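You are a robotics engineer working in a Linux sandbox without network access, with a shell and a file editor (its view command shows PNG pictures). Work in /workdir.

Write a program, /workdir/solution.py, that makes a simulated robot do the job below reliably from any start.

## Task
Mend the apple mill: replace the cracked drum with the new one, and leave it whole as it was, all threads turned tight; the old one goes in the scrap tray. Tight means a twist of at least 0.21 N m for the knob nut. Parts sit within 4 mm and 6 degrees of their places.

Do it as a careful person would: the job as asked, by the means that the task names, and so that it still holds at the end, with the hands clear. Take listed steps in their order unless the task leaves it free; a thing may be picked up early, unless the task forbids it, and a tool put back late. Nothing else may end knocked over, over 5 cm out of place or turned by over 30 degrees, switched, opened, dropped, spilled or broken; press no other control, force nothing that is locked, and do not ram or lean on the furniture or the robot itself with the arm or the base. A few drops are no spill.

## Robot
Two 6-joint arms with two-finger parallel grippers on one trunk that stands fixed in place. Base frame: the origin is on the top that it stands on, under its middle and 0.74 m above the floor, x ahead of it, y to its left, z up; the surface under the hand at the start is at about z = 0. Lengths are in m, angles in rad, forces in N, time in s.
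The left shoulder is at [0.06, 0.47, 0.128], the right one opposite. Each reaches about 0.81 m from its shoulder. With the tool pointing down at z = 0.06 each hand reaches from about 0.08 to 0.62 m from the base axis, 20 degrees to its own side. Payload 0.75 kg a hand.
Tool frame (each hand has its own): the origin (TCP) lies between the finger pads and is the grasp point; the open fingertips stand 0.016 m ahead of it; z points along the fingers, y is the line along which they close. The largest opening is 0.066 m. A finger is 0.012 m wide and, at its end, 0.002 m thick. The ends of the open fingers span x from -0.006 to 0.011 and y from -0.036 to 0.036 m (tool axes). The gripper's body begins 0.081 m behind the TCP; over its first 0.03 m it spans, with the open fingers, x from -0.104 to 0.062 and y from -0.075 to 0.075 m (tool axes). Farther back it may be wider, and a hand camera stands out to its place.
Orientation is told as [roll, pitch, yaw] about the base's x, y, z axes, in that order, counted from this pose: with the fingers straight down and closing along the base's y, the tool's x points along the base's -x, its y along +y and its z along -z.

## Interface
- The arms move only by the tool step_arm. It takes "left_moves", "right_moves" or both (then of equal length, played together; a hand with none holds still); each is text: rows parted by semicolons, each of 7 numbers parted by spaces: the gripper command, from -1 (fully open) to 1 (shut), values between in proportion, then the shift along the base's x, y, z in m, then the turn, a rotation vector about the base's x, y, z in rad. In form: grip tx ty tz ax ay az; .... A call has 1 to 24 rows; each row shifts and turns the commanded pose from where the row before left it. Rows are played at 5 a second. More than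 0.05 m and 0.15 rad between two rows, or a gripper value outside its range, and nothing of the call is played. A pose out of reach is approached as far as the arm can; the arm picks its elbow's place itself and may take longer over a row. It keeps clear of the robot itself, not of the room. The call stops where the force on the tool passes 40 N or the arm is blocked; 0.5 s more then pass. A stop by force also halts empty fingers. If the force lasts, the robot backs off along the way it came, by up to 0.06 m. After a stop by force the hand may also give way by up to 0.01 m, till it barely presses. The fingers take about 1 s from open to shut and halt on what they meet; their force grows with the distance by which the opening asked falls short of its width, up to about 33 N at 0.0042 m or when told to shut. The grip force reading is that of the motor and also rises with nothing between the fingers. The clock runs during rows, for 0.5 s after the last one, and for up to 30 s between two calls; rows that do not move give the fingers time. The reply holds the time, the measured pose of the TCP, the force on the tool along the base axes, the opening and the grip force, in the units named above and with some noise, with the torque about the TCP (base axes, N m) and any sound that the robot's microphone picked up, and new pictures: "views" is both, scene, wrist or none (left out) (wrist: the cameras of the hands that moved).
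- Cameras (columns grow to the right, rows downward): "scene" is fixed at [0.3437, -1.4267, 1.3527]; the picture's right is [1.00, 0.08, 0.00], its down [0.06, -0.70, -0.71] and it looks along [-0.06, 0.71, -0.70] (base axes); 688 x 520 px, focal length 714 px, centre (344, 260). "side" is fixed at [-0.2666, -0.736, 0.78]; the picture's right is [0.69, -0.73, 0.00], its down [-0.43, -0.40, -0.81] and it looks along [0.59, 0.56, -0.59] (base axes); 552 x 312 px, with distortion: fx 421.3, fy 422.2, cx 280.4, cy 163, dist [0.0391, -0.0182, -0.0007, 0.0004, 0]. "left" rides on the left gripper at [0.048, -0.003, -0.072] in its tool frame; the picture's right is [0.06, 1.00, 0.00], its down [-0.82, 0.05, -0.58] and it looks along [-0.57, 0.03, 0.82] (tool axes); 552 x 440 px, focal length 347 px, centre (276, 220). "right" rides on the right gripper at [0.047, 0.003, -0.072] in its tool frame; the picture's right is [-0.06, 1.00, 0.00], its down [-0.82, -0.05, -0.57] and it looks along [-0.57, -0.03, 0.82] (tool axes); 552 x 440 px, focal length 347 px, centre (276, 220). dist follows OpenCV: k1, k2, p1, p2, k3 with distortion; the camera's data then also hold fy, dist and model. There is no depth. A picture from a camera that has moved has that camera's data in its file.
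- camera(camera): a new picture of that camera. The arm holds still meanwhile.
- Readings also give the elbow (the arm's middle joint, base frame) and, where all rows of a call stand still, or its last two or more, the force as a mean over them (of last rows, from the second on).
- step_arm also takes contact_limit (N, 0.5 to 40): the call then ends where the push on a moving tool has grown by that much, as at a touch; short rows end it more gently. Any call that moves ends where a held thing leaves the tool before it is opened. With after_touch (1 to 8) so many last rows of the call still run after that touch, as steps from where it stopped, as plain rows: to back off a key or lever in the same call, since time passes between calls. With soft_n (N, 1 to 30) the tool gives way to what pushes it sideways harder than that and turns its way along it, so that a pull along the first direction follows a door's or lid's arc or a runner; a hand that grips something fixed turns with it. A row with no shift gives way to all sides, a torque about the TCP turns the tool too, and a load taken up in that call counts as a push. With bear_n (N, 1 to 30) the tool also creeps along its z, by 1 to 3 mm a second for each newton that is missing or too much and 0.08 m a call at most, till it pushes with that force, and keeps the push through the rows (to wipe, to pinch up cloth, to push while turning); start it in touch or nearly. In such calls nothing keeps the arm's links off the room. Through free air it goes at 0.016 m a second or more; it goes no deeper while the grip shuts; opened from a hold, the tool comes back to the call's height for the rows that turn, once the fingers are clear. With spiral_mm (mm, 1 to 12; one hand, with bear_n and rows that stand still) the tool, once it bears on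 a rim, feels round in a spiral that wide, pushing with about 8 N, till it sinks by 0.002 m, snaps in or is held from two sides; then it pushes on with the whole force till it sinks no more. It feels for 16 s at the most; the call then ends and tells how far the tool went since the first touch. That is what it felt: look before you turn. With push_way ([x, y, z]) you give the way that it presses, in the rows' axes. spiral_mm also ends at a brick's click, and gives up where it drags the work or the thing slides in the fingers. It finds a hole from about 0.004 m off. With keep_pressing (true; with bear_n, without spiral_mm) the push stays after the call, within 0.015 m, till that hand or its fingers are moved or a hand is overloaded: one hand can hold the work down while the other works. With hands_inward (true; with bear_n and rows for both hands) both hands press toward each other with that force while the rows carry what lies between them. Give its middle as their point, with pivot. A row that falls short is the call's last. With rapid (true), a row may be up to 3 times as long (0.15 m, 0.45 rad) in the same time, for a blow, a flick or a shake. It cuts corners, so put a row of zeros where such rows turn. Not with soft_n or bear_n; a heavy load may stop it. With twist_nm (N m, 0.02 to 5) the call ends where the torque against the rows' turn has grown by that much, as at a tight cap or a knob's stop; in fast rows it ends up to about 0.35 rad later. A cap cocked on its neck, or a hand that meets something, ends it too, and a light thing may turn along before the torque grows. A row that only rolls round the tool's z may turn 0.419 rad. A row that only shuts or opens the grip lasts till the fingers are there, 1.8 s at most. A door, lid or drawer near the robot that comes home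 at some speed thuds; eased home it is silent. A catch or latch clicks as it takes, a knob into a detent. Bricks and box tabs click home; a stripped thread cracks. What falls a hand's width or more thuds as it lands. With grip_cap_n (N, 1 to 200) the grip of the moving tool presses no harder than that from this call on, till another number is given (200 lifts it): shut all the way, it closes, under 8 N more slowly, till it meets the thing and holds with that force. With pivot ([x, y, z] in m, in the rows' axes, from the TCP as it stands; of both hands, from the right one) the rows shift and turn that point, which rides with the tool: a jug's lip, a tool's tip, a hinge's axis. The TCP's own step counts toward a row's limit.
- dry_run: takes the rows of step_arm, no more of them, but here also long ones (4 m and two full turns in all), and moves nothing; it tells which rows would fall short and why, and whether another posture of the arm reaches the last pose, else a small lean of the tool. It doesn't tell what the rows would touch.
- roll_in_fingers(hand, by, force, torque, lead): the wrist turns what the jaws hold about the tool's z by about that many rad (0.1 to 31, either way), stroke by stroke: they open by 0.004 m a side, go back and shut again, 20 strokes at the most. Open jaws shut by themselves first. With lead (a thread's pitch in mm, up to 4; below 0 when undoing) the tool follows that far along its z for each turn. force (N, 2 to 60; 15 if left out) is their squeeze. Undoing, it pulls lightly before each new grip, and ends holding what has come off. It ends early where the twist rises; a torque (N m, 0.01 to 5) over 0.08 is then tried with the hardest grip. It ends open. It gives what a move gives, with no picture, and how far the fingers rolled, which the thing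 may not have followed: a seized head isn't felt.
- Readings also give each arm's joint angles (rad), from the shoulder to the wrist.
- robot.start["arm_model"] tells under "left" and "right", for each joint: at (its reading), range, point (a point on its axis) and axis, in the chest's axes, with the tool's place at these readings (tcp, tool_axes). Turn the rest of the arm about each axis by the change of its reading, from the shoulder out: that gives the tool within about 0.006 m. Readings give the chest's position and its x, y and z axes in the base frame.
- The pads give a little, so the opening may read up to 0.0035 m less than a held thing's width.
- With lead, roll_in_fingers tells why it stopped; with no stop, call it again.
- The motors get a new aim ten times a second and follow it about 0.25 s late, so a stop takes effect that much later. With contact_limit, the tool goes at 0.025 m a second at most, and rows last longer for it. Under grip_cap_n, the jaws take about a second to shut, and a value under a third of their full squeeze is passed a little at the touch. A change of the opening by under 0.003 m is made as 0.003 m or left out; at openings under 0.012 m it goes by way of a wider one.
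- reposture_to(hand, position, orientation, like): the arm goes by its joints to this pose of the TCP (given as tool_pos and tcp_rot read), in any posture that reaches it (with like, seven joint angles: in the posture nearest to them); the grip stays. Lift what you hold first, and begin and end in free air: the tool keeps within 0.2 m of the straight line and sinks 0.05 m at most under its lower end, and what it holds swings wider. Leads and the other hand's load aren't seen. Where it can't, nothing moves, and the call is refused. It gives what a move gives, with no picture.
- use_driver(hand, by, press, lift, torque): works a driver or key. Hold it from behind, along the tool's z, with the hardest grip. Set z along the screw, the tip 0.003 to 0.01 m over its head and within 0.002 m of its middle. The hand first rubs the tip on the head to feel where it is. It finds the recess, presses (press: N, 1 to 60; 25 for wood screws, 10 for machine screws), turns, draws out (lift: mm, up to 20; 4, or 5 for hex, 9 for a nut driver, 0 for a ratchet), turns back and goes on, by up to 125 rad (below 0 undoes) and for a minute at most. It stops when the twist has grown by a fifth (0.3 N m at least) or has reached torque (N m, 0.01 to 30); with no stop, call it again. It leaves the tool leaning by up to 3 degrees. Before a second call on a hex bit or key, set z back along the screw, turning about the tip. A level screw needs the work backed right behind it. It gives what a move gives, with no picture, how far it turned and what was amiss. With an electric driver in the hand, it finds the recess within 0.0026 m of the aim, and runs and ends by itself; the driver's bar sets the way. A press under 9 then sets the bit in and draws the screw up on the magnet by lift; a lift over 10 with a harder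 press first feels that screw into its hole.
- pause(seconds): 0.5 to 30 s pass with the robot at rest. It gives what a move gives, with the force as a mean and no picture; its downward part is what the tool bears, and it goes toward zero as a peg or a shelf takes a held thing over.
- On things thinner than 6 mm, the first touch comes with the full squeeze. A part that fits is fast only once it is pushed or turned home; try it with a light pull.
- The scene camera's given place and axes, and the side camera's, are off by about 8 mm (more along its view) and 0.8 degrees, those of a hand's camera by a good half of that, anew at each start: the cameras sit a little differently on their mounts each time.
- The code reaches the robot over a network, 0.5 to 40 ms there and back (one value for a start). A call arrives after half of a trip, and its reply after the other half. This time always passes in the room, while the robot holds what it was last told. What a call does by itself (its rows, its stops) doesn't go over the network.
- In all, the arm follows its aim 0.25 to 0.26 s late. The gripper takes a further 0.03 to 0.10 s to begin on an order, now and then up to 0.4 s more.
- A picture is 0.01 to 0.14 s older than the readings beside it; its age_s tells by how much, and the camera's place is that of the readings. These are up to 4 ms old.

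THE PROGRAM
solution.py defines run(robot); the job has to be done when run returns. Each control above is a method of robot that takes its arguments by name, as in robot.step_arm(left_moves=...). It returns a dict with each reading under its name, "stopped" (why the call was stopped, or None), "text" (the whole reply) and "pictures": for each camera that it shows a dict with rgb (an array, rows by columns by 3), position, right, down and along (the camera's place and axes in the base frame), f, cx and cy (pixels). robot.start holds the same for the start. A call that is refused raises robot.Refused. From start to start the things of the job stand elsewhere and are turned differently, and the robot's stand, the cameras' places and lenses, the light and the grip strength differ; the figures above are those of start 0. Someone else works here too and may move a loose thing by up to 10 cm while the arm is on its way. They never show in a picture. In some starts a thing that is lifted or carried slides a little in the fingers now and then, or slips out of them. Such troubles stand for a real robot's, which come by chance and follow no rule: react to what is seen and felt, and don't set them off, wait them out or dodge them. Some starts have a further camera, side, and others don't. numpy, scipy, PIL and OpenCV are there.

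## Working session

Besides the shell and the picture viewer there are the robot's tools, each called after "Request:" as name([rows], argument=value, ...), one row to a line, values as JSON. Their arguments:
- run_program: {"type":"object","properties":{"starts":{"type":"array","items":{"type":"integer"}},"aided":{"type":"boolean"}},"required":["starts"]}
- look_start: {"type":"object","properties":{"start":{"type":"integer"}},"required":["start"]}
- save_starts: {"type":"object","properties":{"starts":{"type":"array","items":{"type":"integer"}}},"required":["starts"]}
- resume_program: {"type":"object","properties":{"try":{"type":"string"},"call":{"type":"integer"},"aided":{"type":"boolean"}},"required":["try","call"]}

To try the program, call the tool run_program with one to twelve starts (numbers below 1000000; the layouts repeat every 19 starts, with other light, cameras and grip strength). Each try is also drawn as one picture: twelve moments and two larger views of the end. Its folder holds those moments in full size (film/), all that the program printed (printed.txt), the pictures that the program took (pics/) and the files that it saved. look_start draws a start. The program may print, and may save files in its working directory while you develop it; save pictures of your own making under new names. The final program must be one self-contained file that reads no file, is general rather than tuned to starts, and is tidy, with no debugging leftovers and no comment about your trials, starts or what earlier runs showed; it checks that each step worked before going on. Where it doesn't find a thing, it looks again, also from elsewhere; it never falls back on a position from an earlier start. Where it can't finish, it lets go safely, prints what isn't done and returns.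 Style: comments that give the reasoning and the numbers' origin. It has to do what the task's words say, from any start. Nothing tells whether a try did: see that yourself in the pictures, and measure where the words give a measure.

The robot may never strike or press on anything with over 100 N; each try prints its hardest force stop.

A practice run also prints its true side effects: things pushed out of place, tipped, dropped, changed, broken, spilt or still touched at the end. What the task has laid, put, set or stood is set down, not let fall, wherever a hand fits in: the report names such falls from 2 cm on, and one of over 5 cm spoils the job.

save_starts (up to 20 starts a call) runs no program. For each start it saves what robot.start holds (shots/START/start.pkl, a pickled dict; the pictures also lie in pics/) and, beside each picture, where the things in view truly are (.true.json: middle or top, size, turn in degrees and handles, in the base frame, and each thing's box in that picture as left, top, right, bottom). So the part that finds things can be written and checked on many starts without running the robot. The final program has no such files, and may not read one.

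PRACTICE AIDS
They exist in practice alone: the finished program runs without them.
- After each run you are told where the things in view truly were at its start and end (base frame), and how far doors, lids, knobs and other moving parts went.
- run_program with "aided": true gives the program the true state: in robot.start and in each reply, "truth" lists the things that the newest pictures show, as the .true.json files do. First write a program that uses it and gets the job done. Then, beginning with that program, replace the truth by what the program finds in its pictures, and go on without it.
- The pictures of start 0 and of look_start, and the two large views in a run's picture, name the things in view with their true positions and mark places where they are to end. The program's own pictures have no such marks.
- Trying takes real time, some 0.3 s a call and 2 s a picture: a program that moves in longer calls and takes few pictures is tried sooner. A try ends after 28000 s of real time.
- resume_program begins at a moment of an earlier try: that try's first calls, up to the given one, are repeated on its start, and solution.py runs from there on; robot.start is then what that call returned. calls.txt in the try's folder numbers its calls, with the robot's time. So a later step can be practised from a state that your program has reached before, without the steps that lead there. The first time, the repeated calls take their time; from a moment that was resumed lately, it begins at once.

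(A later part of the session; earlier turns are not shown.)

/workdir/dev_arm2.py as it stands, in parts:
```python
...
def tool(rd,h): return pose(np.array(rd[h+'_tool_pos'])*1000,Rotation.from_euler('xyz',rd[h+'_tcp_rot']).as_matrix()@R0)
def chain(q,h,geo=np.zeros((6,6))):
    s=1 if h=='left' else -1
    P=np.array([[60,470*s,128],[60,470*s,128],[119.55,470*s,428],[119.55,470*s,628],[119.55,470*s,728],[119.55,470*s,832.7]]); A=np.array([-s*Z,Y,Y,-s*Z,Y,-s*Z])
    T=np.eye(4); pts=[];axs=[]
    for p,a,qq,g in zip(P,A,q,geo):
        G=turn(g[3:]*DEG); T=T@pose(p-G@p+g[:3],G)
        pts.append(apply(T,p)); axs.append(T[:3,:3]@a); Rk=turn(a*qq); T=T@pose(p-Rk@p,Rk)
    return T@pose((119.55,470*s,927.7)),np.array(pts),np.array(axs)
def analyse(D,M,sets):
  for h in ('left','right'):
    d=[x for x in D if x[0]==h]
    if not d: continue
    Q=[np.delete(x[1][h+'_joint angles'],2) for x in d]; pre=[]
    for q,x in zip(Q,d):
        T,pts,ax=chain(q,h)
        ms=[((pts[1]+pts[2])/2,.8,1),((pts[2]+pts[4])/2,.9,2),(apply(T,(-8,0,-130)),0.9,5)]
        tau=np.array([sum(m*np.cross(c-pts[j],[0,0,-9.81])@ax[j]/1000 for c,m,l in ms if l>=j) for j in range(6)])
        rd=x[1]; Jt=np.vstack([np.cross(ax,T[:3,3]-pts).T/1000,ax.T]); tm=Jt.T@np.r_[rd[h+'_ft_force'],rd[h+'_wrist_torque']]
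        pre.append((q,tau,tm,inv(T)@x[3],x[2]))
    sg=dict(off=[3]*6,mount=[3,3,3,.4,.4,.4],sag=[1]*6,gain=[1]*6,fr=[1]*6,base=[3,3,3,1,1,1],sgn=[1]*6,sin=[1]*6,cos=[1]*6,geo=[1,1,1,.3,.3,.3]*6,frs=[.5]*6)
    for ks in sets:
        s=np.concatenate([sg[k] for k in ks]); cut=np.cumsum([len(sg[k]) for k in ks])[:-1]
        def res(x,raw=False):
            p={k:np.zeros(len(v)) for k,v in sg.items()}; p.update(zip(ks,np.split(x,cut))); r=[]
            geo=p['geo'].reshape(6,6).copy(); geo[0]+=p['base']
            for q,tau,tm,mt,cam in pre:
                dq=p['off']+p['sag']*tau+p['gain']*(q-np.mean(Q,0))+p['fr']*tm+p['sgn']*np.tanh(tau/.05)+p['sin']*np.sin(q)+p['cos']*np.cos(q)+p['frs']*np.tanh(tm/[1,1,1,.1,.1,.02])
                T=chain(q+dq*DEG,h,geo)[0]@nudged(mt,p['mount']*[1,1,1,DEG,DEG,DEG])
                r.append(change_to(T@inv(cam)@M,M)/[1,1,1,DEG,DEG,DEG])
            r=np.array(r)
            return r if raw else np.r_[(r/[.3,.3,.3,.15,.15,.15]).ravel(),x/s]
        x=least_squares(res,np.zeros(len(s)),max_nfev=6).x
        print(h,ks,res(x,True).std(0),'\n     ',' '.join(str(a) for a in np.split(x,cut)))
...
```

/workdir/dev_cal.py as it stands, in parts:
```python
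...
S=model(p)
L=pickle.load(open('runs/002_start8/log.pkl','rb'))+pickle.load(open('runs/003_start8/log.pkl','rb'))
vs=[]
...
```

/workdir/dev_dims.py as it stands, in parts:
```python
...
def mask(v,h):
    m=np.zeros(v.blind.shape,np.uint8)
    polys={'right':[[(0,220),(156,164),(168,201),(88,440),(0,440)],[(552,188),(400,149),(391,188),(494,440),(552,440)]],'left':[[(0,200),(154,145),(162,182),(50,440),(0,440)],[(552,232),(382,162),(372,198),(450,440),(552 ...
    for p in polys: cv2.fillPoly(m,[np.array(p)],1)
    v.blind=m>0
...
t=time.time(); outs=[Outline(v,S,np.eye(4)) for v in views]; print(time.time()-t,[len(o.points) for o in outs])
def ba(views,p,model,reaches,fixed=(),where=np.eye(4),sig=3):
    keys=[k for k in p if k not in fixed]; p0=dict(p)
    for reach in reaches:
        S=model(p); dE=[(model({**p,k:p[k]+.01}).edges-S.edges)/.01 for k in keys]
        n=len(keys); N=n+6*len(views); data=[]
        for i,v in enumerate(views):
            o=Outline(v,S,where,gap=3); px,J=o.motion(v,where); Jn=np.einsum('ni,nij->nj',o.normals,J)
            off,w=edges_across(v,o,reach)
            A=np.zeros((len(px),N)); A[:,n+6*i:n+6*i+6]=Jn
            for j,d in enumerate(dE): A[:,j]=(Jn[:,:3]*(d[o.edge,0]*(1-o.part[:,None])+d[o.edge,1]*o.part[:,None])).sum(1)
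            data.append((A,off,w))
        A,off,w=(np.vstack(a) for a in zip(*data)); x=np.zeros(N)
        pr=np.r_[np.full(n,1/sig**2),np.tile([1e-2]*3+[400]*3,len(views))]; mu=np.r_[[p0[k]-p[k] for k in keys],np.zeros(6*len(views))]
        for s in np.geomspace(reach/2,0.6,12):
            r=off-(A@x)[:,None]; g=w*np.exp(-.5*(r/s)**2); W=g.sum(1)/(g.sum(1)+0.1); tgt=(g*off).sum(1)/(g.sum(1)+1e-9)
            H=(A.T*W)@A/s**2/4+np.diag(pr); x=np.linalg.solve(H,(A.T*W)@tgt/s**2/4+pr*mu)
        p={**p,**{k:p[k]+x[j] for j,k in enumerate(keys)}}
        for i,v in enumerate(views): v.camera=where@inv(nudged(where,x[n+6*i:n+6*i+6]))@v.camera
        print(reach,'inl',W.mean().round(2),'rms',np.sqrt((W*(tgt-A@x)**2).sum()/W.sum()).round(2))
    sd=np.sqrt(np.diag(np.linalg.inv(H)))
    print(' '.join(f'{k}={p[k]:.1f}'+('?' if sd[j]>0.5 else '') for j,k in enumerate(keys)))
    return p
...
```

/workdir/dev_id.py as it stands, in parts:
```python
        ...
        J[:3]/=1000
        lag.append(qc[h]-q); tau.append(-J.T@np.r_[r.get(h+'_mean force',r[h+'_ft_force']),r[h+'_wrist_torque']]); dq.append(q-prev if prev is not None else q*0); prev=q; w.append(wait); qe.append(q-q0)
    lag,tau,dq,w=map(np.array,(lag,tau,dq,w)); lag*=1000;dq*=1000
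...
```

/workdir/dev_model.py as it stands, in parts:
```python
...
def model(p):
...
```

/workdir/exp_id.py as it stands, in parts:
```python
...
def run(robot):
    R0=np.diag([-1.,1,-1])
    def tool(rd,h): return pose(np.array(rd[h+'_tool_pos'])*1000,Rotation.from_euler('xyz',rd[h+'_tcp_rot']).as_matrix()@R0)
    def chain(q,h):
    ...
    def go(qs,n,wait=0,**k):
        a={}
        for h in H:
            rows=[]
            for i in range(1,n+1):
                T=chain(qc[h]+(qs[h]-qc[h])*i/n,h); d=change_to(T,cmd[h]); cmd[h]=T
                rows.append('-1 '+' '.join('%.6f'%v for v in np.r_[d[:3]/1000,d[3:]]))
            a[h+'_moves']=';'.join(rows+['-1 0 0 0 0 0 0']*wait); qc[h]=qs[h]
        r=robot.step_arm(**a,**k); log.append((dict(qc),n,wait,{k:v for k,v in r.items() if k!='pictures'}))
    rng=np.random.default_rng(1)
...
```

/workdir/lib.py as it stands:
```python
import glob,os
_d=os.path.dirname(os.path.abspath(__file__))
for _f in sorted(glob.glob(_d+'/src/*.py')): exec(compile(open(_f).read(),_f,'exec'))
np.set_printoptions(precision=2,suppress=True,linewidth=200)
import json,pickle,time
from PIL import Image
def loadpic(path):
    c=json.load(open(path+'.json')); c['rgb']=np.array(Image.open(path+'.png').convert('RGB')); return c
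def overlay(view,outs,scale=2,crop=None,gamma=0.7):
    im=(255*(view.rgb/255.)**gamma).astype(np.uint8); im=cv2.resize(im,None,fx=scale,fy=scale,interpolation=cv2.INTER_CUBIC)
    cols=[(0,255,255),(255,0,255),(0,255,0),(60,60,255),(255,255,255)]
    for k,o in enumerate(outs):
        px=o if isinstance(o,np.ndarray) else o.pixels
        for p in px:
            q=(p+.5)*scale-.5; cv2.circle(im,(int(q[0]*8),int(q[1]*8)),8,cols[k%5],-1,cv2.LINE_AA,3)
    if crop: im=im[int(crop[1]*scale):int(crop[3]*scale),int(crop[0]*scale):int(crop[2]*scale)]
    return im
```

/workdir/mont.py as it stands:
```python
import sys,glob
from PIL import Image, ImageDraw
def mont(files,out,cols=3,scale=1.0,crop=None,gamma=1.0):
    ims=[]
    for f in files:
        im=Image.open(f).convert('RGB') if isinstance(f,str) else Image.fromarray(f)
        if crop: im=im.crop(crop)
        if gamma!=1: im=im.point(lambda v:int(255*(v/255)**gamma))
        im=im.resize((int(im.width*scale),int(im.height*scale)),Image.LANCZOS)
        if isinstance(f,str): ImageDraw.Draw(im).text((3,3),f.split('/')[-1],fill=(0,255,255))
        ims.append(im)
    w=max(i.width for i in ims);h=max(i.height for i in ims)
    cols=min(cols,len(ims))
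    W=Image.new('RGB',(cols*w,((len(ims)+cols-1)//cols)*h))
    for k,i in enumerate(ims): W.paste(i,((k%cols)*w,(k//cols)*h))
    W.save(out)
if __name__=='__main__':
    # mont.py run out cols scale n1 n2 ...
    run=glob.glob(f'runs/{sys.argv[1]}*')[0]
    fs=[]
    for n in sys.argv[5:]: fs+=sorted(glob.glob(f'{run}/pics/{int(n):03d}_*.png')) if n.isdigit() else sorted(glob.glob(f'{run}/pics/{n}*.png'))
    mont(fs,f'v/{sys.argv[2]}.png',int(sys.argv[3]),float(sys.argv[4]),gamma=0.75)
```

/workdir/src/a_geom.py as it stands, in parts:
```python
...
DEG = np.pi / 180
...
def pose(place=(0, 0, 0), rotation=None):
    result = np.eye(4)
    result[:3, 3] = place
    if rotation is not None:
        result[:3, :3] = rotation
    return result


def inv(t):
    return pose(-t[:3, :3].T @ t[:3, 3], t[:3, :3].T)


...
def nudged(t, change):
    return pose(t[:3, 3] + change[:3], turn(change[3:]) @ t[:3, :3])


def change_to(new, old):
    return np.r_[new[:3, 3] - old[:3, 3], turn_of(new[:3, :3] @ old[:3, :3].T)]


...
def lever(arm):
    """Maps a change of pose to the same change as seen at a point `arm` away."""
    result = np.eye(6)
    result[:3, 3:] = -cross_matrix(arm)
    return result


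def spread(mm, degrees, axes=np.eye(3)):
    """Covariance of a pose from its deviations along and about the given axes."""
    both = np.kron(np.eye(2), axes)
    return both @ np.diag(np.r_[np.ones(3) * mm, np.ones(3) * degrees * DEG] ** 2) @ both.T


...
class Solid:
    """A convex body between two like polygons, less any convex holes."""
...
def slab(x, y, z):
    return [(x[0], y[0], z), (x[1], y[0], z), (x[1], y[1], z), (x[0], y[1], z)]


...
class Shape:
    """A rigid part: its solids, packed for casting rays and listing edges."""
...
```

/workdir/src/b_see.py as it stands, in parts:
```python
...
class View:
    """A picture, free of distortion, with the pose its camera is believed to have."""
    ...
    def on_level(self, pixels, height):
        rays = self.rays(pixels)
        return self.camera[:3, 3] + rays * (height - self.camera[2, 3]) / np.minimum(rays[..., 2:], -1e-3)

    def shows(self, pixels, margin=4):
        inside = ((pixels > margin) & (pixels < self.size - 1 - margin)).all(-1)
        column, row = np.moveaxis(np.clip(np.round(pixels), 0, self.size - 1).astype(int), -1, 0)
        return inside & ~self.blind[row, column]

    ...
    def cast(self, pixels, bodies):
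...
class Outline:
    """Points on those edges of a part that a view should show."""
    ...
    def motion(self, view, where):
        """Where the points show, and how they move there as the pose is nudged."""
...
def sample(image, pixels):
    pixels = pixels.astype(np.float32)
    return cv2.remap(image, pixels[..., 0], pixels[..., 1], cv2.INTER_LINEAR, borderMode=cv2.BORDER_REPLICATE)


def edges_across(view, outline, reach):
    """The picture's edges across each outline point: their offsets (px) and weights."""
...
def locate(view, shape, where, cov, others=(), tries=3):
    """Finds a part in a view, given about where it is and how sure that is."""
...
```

```bash
cd /workdir; cat > dev_id2.py <<'EOF'
from dev_arm2 import *
np.set_printoptions(precision=1,formatter={'float':lambda v:'%6.1f'%v})
L=pickle.load(open(f'runs/004_start8/log.pkl','rb')); h='right'; prev=None; pc=None
for qc,n,wait,r in L[:34]:
        q=np.delete(r[h+'_joint angles'],2); Tm=tool(r,h)
        for _ in range(3):
            T,pts,ax=chain(q,h); J=np.vstack([np.cross(ax,T[:3,3]-pts).T,ax.T]); q=q+np.linalg.solve(J,change_to(Tm,T))
        J[:3]/=1000
        if prev is not None: print(wait,'dqc',(qc[h]-pc)*1000,'lag',(qc[h]-q)*1000,'tau*10',-10*J.T@np.r_[r.get(h+'_mean force',r[h+'_ft_force']),r[h+'_wrist_torque']])
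        prev=q; pc=qc[h]
EOF
python3 dev_id2.py
```

```text
0 dqc [  26.2   -7.3    4.0  -37.8   20.3    3.1] lag [  15.3    1.0    5.3  -17.8   -4.1   13.4] tau*10 [   1.0    2.2   25.5   -0.0   17.6   -0.4]
0 dqc [ -49.9  -11.8   16.1   20.2  -21.5   35.4] lag [   8.9   -1.5    9.6  -10.6  -13.6   18.6] tau*10 [  -0.3    1.0   22.7    0.8   11.1    0.2]
3 dqc [   0.0    0.0    0.0    0.0    0.0    0.0] lag [   8.9   -1.1    8.9  -10.6  -13.3   18.6] tau*10 [  -0.8   -0.3   20.7    0.3   11.3   -0.1]
0 dqc [  25.0  -11.7  -10.1   39.7   10.2   -5.1] lag [   8.2    2.3   -2.7   -3.0   -2.6    7.2] tau*10 [   0.6   -5.8    7.2    1.0   10.6    0.2]
0 dqc [   6.1   11.5   17.3  -21.4   -8.2  -13.1] lag [  14.1   13.9    5.3  -19.0  -11.2   13.1] tau*10 [  -0.8    3.8   11.2   -1.3    3.0   -0.2]
3 dqc [   0.0    0.0    0.0    0.0    0.0    0.0] lag [  12.4   13.2    3.7  -12.7  -10.0   11.9] tau*10 [   0.8    4.8   11.6   -0.5    1.7   -0.2]
0 dqc [ -32.1  -14.3    1.2   28.1   29.3  -22.5] lag [   6.9    3.4    4.2   -9.2   -6.0    8.2] tau*10 [  -0.2   -3.0   12.2   -0.1   12.1   -0.1]
0 dqc [   1.9   44.6   -4.0    8.2  -58.1    0.8] lag [   9.8   20.6   -1.5   -9.2  -18.2   10.6] tau*10 [   1.0    2.6   -2.5    1.2   -6.2   -0.2]
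3 dqc [   0.0    0.0    0.0    0.0    0.0    0.0] lag [  11.2   20.5   -2.0  -11.0  -14.7   12.4] tau*10 [   0.2    2.4   -1.1   -0.4   -4.6   -0.4]
0 dqc [  48.9   19.7  -11.6  -57.4   49.4  -21.6] lag [  10.9   17.5   -8.7   -9.8   -4.1    2.7] tau*10 [   2.6   -2.0  -19.3    1.0   -8.2   -0.2]
0 dqc [ -10.8  -56.6  -21.1  -19.2  -40.5   16.8] lag [   7.7   -0.1   -6.7  -14.9  -13.8   18.4] tau*10 [  -1.3  -11.9   -8.5   -1.6   -0.0    0.3]
3 dqc [   0.0    0.0    0.0    0.0    0.0    0.0] lag [   8.9   -0.4   -5.2  -14.4  -14.2   17.5] tau*10 [  -1.7  -12.0   -8.8   -2.2   -0.8   -0.1]
0 dqc [  14.1   36.3   33.1   26.9   22.5  -18.0] lag [  17.4   21.2    3.1  -11.4   -4.1   16.7] tau*10 [  -0.7    4.6    4.6    0.6    1.9    0.1]
0 dqc [ -13.6  -40.3  -34.7    6.3    9.7   20.8] lag [   8.7   -2.7   -6.0   -9.4   -9.1   13.1] tau*10 [  -0.6   -9.6   -4.5    0.8    6.0    0.7]
3 dqc [   0.0    0.0    0.0    0.0    0.0    0.0] lag [   8.7   -2.7   -4.8   -9.3  -10.4   13.1] tau*10 [  -1.1  -10.1   -6.3    0.5    5.1    0.5]
0 dqc [ -47.1    6.0   -7.4   -8.5  -28.2    9.7] lag [   6.3    5.6   -7.2  -11.4  -15.1   16.7] tau*10 [  -0.2   -6.8  -11.2   -0.8   -4.8   -0.1]
0 dqc [  46.4   23.8  -16.5   13.9   -8.0  -35.5] lag [  15.2   16.7   -8.6   -8.3  -11.2   10.2] tau*10 [   1.4   -2.2  -17.5    1.7  -12.4    0.2]
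3 dqc [   0.0    0.0    0.0    0.0    0.0    0.0] lag [  14.7   15.7   -7.1   -8.2  -11.8    9.7] tau*10 [   0.1   -3.8  -20.4    0.7  -13.3   -0.2]
0 dqc [  -7.7   -1.6   30.6    6.5   17.0   33.1] lag [   8.0   13.9    6.5  -12.4   -6.6   14.1] tau*10 [  -0.8    7.3    7.9    0.4    3.1    0.3]
0 dqc [  -5.4    4.7    3.6   -8.6    4.3    3.3] lag [   6.6   19.5    2.7  -16.2   -3.8   15.7] tau*10 [   0.1    4.9    7.8   -0.9    3.8   -0.1]
3 dqc [   0.0    0.0    0.0    0.0    0.0    0.0] lag [   6.0   18.1    3.0  -15.3   -5.6   14.9] tau*10 [  -0.8    6.5    9.4   -1.3    3.8   -0.0]
0 dqc [  -3.9   -3.0   -8.1    3.0    9.2  -10.5] lag [   4.7   16.2   -5.5  -12.7   -6.0    4.7] tau*10 [  -3.5   -4.8  -15.7   -2.8   -4.3   -0.1]
0 dqc [   9.9   -3.9   13.3    1.8   -2.6    5.5] lag [  13.3   12.8    1.5  -10.5   -8.7    8.9] tau*10 [   0.8    3.6   14.8    0.7    5.7   -0.0]
3 dqc [   0.0    0.0    0.0    0.0    0.0    0.0] lag [  12.7   11.9    1.1   -9.7  -10.0    8.2] tau*10 [   0.8    4.0   15.9    0.8    6.0    0.3]
0 dqc [ -13.9   -0.6   -4.6   -3.5   -0.2   -0.4] lag [   7.8   11.4   -3.2  -13.3  -10.6   11.8] tau*10 [  -0.2   -1.5   -2.6    0.2   -1.4    0.0]
0 dqc [  -0.8   11.8   -0.4    6.2   -4.2    0.1] lag [   8.8   20.4   -3.7   -7.0   -7.4   11.9] tau*10 [   0.4    2.7   -5.0    0.2   -5.4   -0.0]
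3 dqc [   0.0    0.0    0.0    0.0    0.0    0.0] lag [   9.6   17.9   -2.6   -8.5   -8.6   12.8] tau*10 [  -0.5    0.2   -9.5   -0.0   -5.9   -0.2]
0 dqc [   1.3   -7.2   -6.3   -0.9   -4.0   -7.6] lag [  10.2   11.3   -8.0   -8.2  -11.7    9.4] tau*10 [   2.2   -6.2  -15.0    1.8   -8.1   -0.0]
0 dqc [  12.8    4.6    8.4    2.0   10.6   -1.8] lag [   9.0   16.2    0.2   -6.1   -5.7    5.5] tau*10 [  -0.4    1.6   -0.9    0.1    0.5    0.2]
3 dqc [   0.0    0.0    0.0    0.0    0.0    0.0] lag [   9.7   15.5    0.9   -7.1   -7.5    7.3] tau*10 [   1.1    2.1   -1.1    0.7    0.3    0.0]
0 dqc [ -10.7  -11.2    1.1   -3.1   -5.3    0.2] lag [   4.9    5.2    1.6   -9.5  -11.4   11.3] tau*10 [  -0.6   -0.4   17.5   -0.5    9.1    0.6]
0 dqc [  -1.1    5.1   -4.4    3.7   -4.6   -0.2] lag [   3.7    9.7   -2.8   -5.6  -15.7    9.0] tau*10 [  -1.4   -6.2   -8.4   -0.8   -3.8    0.4]
3 dqc [   0.0    0.0    0.0    0.0    0.0    0.0] lag [   4.3   11.1   -3.4   -6.5  -13.6    9.8] tau*10 [  -1.1   -4.3   -7.5   -0.5   -4.1    0.2]
```

```bash
cd /workdir
cat > dev_finger.py <<'EOF'
from lib import *
from mont import mont
R0=np.diag([-1.,1,-1])
def tool(rd,h): return pose(np.array(rd[h+'_tool_pos'])*1000,Rotation.from_euler('xyz',rd[h+'_tcp_rot']).as_matrix()@R0)
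P=dict(x0=-5.5,x1=5.5,a=0,b=2,tz=16,X0=-9,X1=20,A=3,B=22,dl=0,dr=0)
def fm(p,w):
    g=type('G',(),p); out=[]
    for s,d in ((-1,g.dl),(1,g.dr)):
        y=lambda a,b:(s*(w/2+a),s*(w/2+b))
        out.append(Solid(slab((g.x0+d,g.x1+d),y(g.a,g.b),g.tz),slab((g.X0+d,g.X1+d),y(g.A,g.B),-24),HAND))
    return Shape(*out)
views=[]
def add(pic,rd,h,grp):
    v=View(pic); v.camera=inv(tool(rd,h))@v.told; v.m0=v.camera; v.w=rd[h+'_opening']*1000; v.g=grp; v.h=h; views.append(v)
for name,h,r,rd in pickle.load(open('runs/003_start8/log.pkl','rb')):
    if name=='fing' and rd[h+'_opening']>0.003: add(r['pictures'][h],rd,h,(8,h))
for s in range(19):
    st=pickle.load(open(f'shots/{s}/start.pkl','rb'))
    for h in ('left','right'): add(st['pictures'][h],st,h,(s,h))
nom={h:pose(np.mean([v.m0[:3,3] for v in views if v.h==h],0),Rotation.from_matrix([v.m0[:3,:3] for v in views if v.h==h]).mean().as_matrix()) for h in ('left','right')}
print(nom['left'].round(4).tolist(),nom['right'].round(4).tolist())
G=sorted({v.g for v in views}); cam={g:nom[g[1]] for g in G}
I=np.eye(4)
for v in views[:1]+views[5:]:
    v.camera=nom[v.h]; A=lever(-v.camera[:3,3]); s=locate(v,fm(P,v.w),I,A@spread(3,.5)@A.T); cam[v.g]=inv(s.pose)@v.camera
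p=dict(P); keys=[k for k in p if k not in('tz',)]; n=len(keys); N=n+6*len(G)
for reach in (14,12,10,8,6,4,4,3,3):
    data=[]
    for v in views:
        v.camera=cam[v.g]; S=fm(p,v.w); i=G.index(v.g)
        o=Outline(v,S,I,gap=4); px,J=o.motion(v,I); Jn=np.einsum('ni,nij->nj',o.normals,J)
        off,w=edges_across(v,o,reach); w=w*(o.stuff[:,0]!=o.stuff[:,1])[:,None]*(o.points[:,2:]>-23.9) if v.g!=(8,'right') else w*(o.points[:,2:]>-20)
        A=np.zeros((len(px),N)); A[:,n+6*i:n+6*i+6]=-Jn@lever(-v.camera[:3,3])
        for j,k in enumerate(keys):
            d=(fm({**p,k:p[k]+.01},v.w).edges-S.edges)/.01; A[:,j]=(Jn[:,:3]*(d[o.edge,0]*(1-o.part[:,None])+d[o.edge,1]*o.part[:,None])).sum(1)
        data.append((A,off,w))
    A,off,w=(np.vstack(a) for a in zip(*data)); x=np.zeros(N)
    pr=np.r_[np.full(n,1/3**2),np.tile([1/2.5**2]*3+[1/(.3*DEG)**2]*3,len(G))]; mu=np.r_[[P[k]-p[k] for k in keys],np.concatenate([change_to(nom[g[1]],cam[g]) for g in G])]
    for s in np.geomspace(reach/2,0.6,12):
        r=off-(A@x)[:,None]; g=w*np.exp(-.5*(r/s)**2); W=g.sum(1)/(g.sum(1)+0.1); tgt=(g*off).sum(1)/(g.sum(1)+1e-9)
        H=(A.T*W)@A/s**2/4+np.diag(pr); x=np.linalg.solve(H,(A.T*W)@tgt/s**2/4+pr*mu)
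    p={**p,**{k:p[k]+x[j] for j,k in enumerate(keys)}}
    for i,g in enumerate(G): cam[g]=nudged(cam[g],x[n+6*i:n+6*i+6])
    print(reach,W.sum().round(),np.sqrt((W*(tgt-A@x)**2).sum()/W.sum()).round(2))
sd=np.sqrt(np.diag(np.linalg.inv(H))); print(' '.join(f'{k}={p[k]:.2f}({sd[j]:.2f})' for j,k in enumerate(keys)))
E=np.array([change_to(cam[g],nom[g[1]]) for g in G])/[1,1,1,DEG,DEG,DEG]; print(E.mean(0),E.std(0),'start8',E[G.index((8,'left'))],E[G.index((8,'right'))],sd[-6:]/[1,1,1,DEG,DEG,DEG])
for v in views: v.camera=cam[v.g]
mont([overlay(v,[Outline(v,fm(p,v.w),I,gap=6)],1.2,(0,120,552,440),.5) for v in [views[i] for i in (0,2,4,5,12,20)]],'v/a.png',3)
EOF
python3 dev_finger.py
```

```text
[[0.06, -0.8166, -0.574, 47.5435], [0.9982, 0.049, 0.0347, -2.7902], [-0.0002, -0.5751, 0.8181, -71.5813], [0.0, 0.0, 0.0, 1.0]] [[-0.0594, -0.8168, -0.5739, 47.782], [0.9982, -0.0487, -0.034, 2.9777], [-0.0002, -0.5749, 0.8182, -71.8426], [0.0, 0.0, 0.0, 1.0]]
14 3171.0 0.3
12 3265.0 0.26
10 3114.0 0.29
8 3032.0 0.25
6 3145.0 0.34
4 2702.0 0.28
4 2631.0 0.31
3 2480.0 0.31
3 2391.0 0.31
x0=-1.23(1.29) x1=7.76(1.24) a=0.21(0.22) b=-10.27(0.89) X0=-14.54(1.26) X1=21.07(1.24) A=3.60(0.12) B=21.78(0.72) dl=0.98(1.26) dr=1.08(1.26)
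[-0.04  0.14  0.15  0.02  0.   -0.02] [3.19 2.35 2.94 0.17 0.07 0.23] start8 [ 5.14  2.44 -2.91  0.24  0.14 -0.19] [ 2.64  0.05  0.53  0.09 -0.1   0.38] [0.49 0.39 0.52 0.23 0.26 0.16]
```

View /workdir/v/a.png

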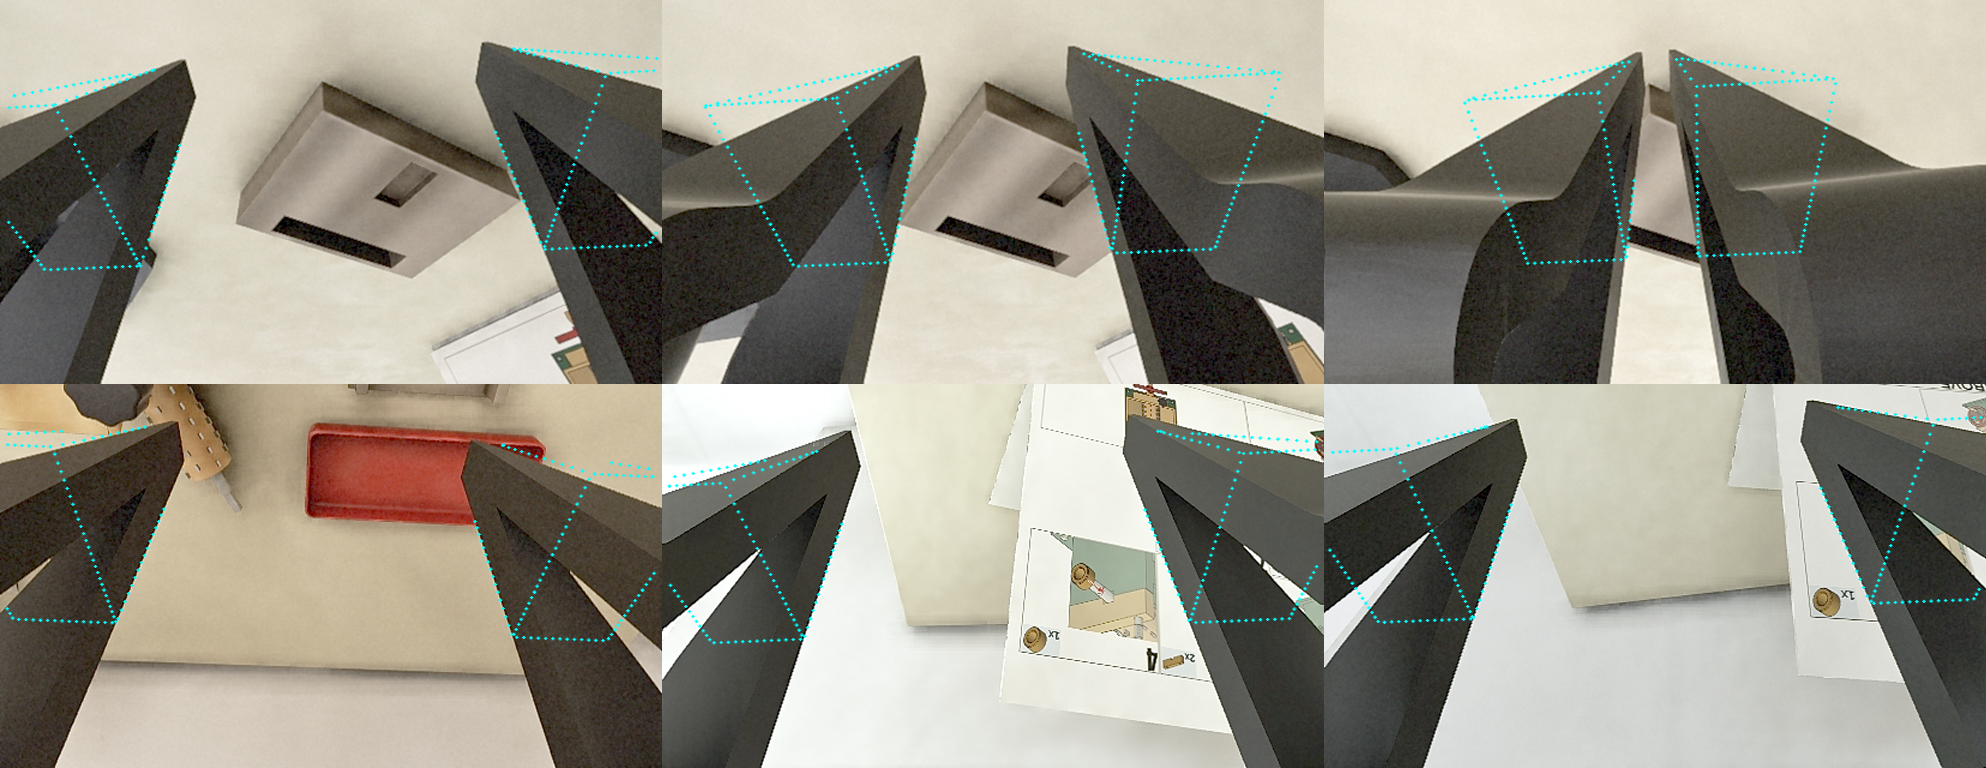

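```bash
cd /workdir; sed -i 's/P=dict(x0=-5.5,x1=5.5,a=0,b=2,tz=16,X0=-9,X1=20,A=3,B=22,dl=0,dr=0)/P=dict(x0=-4,x1=6.5,a=0.2,b=2,tz=16,X0=-14,X1=10,A=3.6,B=22,dl=0,dr=0)/; s/k not in(.tz.,)/k not in("dl",)/' dev_finger.py; python3 dev_finger.py | tail -4
```

```text
3 5110.0 0.31
3 5081.0 0.3
x0=0.11(0.41) x1=8.85(0.41) a=-0.01(0.07) b=2.50(0.10) tz=16.16(0.44) X0=-14.07(0.44) X1=16.82(0.41) A=3.80(0.09) B=6.26(0.15) dr=0.13(0.04)
[-0.24 -0.03  0.01  0.02 -0.   -0.02] [2.94 2.29 4.13 0.28 0.18 0.23] start8 [ 4.94  2.92 -3.77  0.41  0.2   0.05] [ 2.03 -0.23  0.61  0.11  0.44  0.15] [0.42 0.32 0.43 0.15 0.14 0.12]
```

View /workdir/v/a.png

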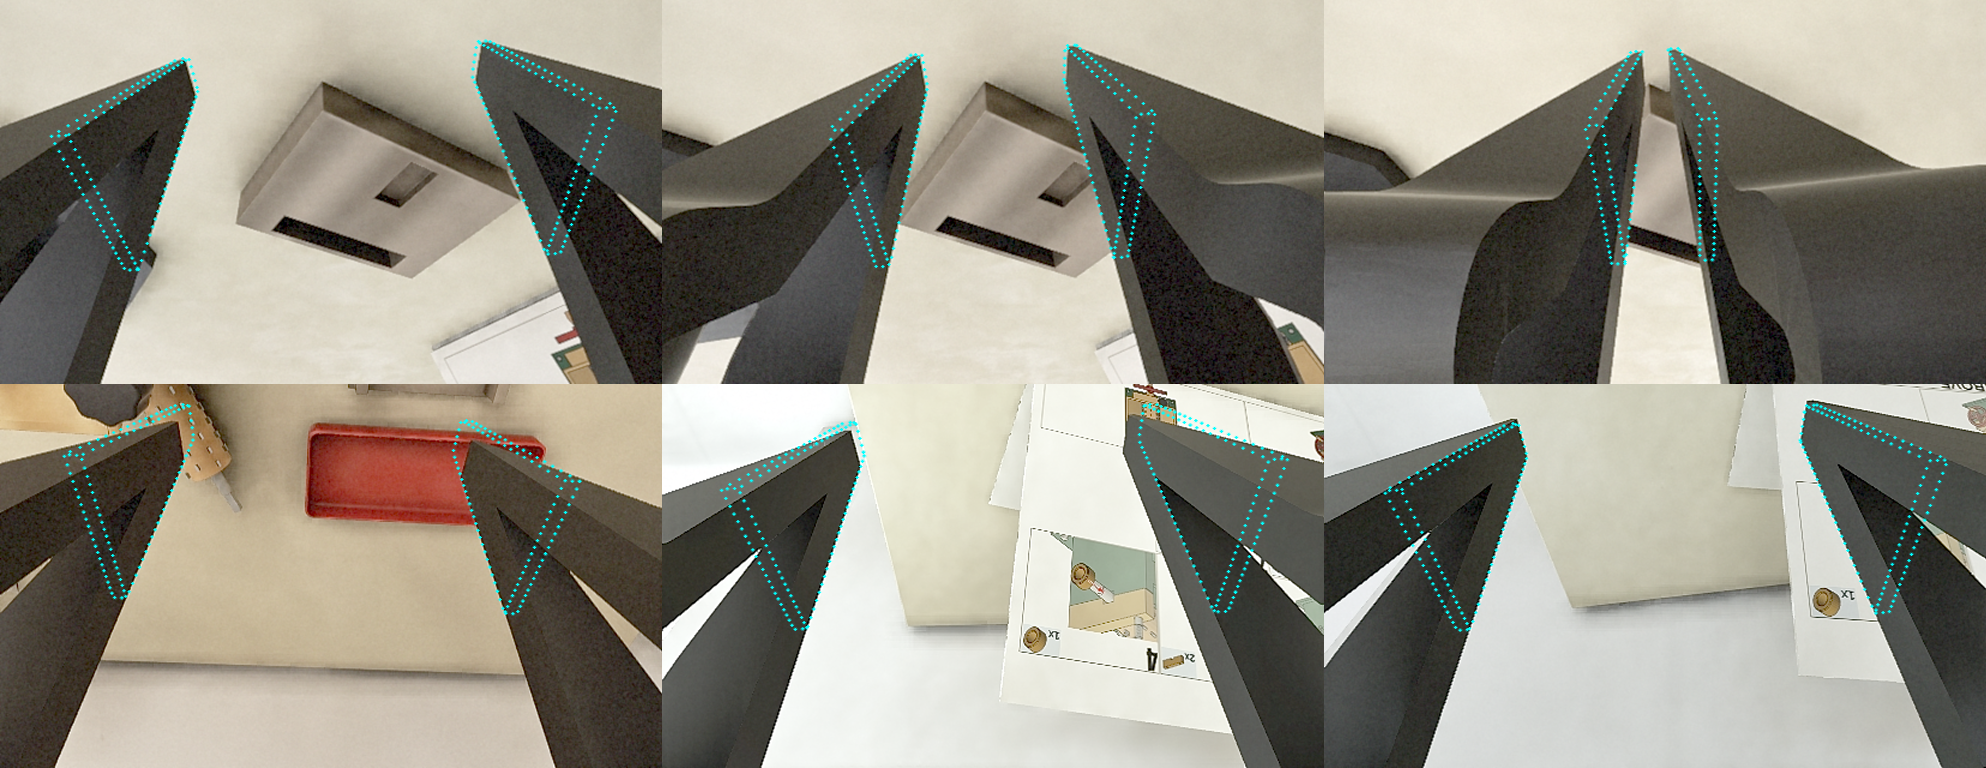

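```bash
cd /workdir
cat > dev_col.py <<'EOF'
from dev_dims import *
p=pickle.load(open('dims1.pkl','rb'))[0]; p.update(hz0=45)
S=model(p); rng=np.random.default_rng(0)
names='OTHER GREEN RED WOOD OCHRE BRASS STEEL BLACK RUST BROWN TABLE HAND'.split()
def feat(rgb):
    l=np.log(cv2.GaussianBlur(rgb.astype(np.float32),(0,0),0.9)+12); return np.stack([l[...,0]-l[...,1],l[...,2]-l[...,1],l.mean(-1)],-1)
allv=[]
for s in range(19):
    st=pickle.load(open(f'shots/{s}/start.pkl','rb')); tr={t['name']:t for t in json.load(open(f'shots/{s}/pics/000_scene.true.json'))['things']}
    M=pose((*(np.array(tr['wooden hopper']['centre'][:2])*1000),0)); line=f'{s:2d}'
    for c,pic in st['pictures'].items():
        v=View(pic); A=lever(M[:3,3]-v.camera[:3,3])
        if c in('left','right'): mask(v,c); v.blind=cv2.dilate(v.blind.astype(np.uint8),np.ones((25,25)))>0
        r=locate(v,S,M,A@(spread(7,3.5) if c in('left','right') else spread(12,1))@A.T); v.camera=M@inv(r.pose)@v.camera
        F=feat(v.rgb); px=rng.uniform(5,v.size-6,(30000,2)); px=px[v.shows(px)]; d,stf=v.cast(px,[(S,M)]); f=sample(F,px[None])[0]
        w=v.on_level(px,0); tb=(stf==0)&(w[:,0]>0)&(w[:,0]<430)&(abs(w[:,1])<450)&(f[:,2]>4.5)
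        T=np.median(f[tb],0) if tb.sum()>50 else np.full(3,np.nan)
        line+=f' | {c[:2]} {r.share:.2f} {r.count:3.0f} {T}'
        if r.share>0.6 and r.count>60 and tb.sum()>50: allv.append((c,f,np.where(tb,TABLE,stf),T))
    print(line)
for k in range(1,11):
    f=np.vstack([f[st==k][:400]-T for c,f,st,T in allv]); a=np.vstack([f[st==k][:400] for c,f,st,T in allv])
    if len(f): print(names[k],len(f),'rel',np.percentile(f,[8,50,92],axis=0).T.round(2).tolist(),'abs',np.percentile(a,[8,50,92],axis=0).T.round(2).tolist())
EOF
python3 dev_col.py | cut -c1-200
```

```text
0.34621572494506836 [863, 711, 556, 851, 816, 637, 663, 784]
 0 | sc 0.81 250 [ 0.12 -0.31  5.05] | ri 0.83 392 [ 0.12 -0.29  5.08] | le 0.83 250 [ 0.15 -0.31  4.94] | si 0.77 226 [ 0.1  -0.29  5.12]
 1 | sc 0.85 303 [ 0.07 -0.17  5.28] | ri 0.81 157 [ 0.09 -0.18  5.31] | le 0.82 103 [ 0.07 -0.19  5.24] | si 0.85 191 [ 0.07 -0.16  5.29]
 2 | sc 0.80 285 [ 0.02 -0.14  5.31] | ri 0.85 350 [ 0.03 -0.12  5.45] | le 0.78 236 [ 0.06 -0.17  5.03] | si 0.74 142 [ 0.06 -0.18  5.09]
 3 | sc 0.83 338 [ 0.05 -0.23  5.11] | ri 0.00   0 [ 0.02 -0.2   5.33] | le 0.80 200 [ 0.07 -0.25  4.98] | si 0.77 140 [ 0.02 -0.23  5.01]
 4 | sc 0.87 367 [ 0.09 -0.28  5.22] | ri 0.80 331 [ 0.06 -0.22  5.32] | le 0.88 264 [ 0.11 -0.29  4.95] | si 0.78 152 [ 0.13 -0.31  5.03]
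 5 | sc 0.79 318 [ 0.06 -0.11  5.38] | ri 0.00   0 [ 0.05 -0.12  5.3 ] | le 0.86 151 [ 0.07 -0.19  5.04] | si 0.81 130 [ 0.05 -0.16  5.19]
 6 | sc 0.85 324 [ 0.07 -0.18  5.15] | ri 0.00   0 [ 0.05 -0.16  5.2 ] | le 0.74 187 [ 0.03 -0.19  4.87] | si 0.77 148 [ 0.07 -0.18  4.89]
 7 | sc 0.79 341 [ 0.04 -0.22  5.18] | ri 0.00   0 [ 0.01 -0.17  5.16] | le 0.00   0 [ 0.06 -0.24  4.92] | si 0.82 193 [ 0.05 -0.2   5.  ]
 8 | sc 0.82 244 [ 0.06 -0.17  5.09] | ri 0.85 327 [ 0.06 -0.17  5.2 ] | le 0.86 250 [ 0.06 -0.22  4.98] | si 0.78 215 [ 0.06 -0.17  5.25]
 9 | sc 0.81 378 [ 0.04 -0.15  5.23] | ri 0.79 143 [ 0.06 -0.14  5.47] | le 0.79 269 [ 0.09 -0.19  4.93] | si 0.77 156 [ 0.08 -0.19  5.17]
10 | sc 0.84 333 [-0.   -0.1   5.27] | ri 0.00   0 [ 0.05 -0.12  5.3 ] | le 0.00   0 [ 0.06 -0.18  4.89] | si 0.77 219 [ 0.04 -0.12  5.34]
11 | sc 0.78 308 [ 0.02 -0.12  5.13] | ri 0.78 289 [ 0.07 -0.14  5.18] | le 0.82 250 [ 0.08 -0.17  4.87] | si 0.68 117 [ 0.08 -0.16  4.98]
12 | sc 0.79 310 [ 0.12 -0.29  5.03] | ri 0.80 256 [ 0.08 -0.27  5.09] | le 0.79 219 [ 0.13 -0.33  4.68] | si 0.79 183 [ 0.11 -0.27  5.13]
13 | sc 0.90 409 [ 0.11 -0.32  5.13] | ri 0.85 192 [ 0.1  -0.31  5.09] | le 0.74 200 [ 0.12 -0.34  4.79] | si 0.67 198 [ 0.13 -0.34  4.94]
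14 | sc 0.74 273 [ 0.04 -0.15  5.19] | ri 0.00   0 [ 0.08 -0.19  5.19] | le 0.00   0 [ 0.08 -0.22  5.07] | si 0.79 230 [ 0.08 -0.2   5.19]
15 | sc 0.81 251 [ 0.03 -0.17  5.16] | ri 0.82 381 [ 0.08 -0.18  5.38] | le 0.75 239 [ 0.06 -0.19  5.  ] | si 0.77 192 [ 0.08 -0.2   5.14]
16 | sc 0.84 338 [ 0.05 -0.18  5.29] | ri 0.00   0 [ 0.05 -0.16  5.33] | le 0.81 209 [ 0.09 -0.23  5.21] | si 0.83 213 [ 0.08 -0.2   5.2 ]
17 | sc 0.88 319 [ 0.02 -0.12  5.3 ] | ri 0.85 353 [ 0.03 -0.14  5.32] | le 0.75 176 [ 0.06 -0.21  4.97] | si 0.81 202 [ 0.03 -0.15  5.24]
18 | sc 0.87 336 [ 0.05 -0.21  5.08] | ri 0.75 276 [ 0.03 -0.2   5.15] | le 0.75 213 [ 0.09 -0.27  4.97] | si 0.68 144 [ 0.02 -0.22  4.87]
GREEN 16472 rel [[-0.65, -0.32, 0.1], [-0.29, -0.16, 0.11], [-2.44, -1.53, -0.9]] abs [[-0.6, -0.24, 0.17], [-0.53, -0.36, -0.1], [2.68, 3.55, 4.25]]
RED 6113 rel [[0.38, 0.98, 1.26], [-0.17, -0.03, 0.11], [-1.97, -1.19, -0.48]] abs [[0.44, 1.04, 1.34], [-0.39, -0.22, -0.07], [3.23, 4.0, 4.74]]
WOOD 21651 rel [[0.1, 0.21, 0.33], [-0.5, -0.33, -0.18], [-1.34, -0.57, -0.04]] abs [[0.17, 0.28, 0.41], [-0.73, -0.54, -0.38], [3.73, 4.58, 5.12]]
OCHRE 2385 rel [[0.11, 0.28, 0.63], [-0.81, -0.53, -0.18], [-1.79, -0.98, -0.67]] abs [[0.18, 0.36, 0.69], [-1.02, -0.76, -0.38], [3.37, 4.04, 4.4]]
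BRASS 568 rel [[0.04, 0.31, 0.64], [-1.0, -0.62, -0.24], [-1.73, -1.0, -0.06]] abs [[0.1, 0.37, 0.72], [-1.18, -0.82, -0.44], [3.42, 4.27, 5.24]]
STEEL 2768 rel [[0.01, 0.1, 0.23], [-0.3, -0.11, 0.01], [-1.36, -0.68, -0.39]] abs [[0.06, 0.18, 0.31], [-0.53, -0.33, -0.19], [3.77, 4.36, 4.71]]
BLACK 10444 rel [[-0.07, -0.01, 0.13], [-0.06, 0.14, 0.21], [-1.86, -1.42, -0.92]] abs [[-0.01, 0.07, 0.22], [-0.29, -0.08, 0.02], [3.19, 3.71, 4.11]]
RUST 6880 rel [[0.07, 0.16, 0.35], [-0.21, -0.08, 0.05], [-2.19, -1.64, -1.08]] abs [[0.12, 0.24, 0.42], [-0.45, -0.28, -0.14], [2.93, 3.46, 4.06]]
TABLE 26400 rel [[-0.02, 0.0, 0.05], [-0.05, -0.0, 0.03], [-0.37, 0.0, 0.12]] abs [[0.02, 0.07, 0.14], [-0.32, -0.2, -0.12], [4.68, 5.1, 5.36]]
```

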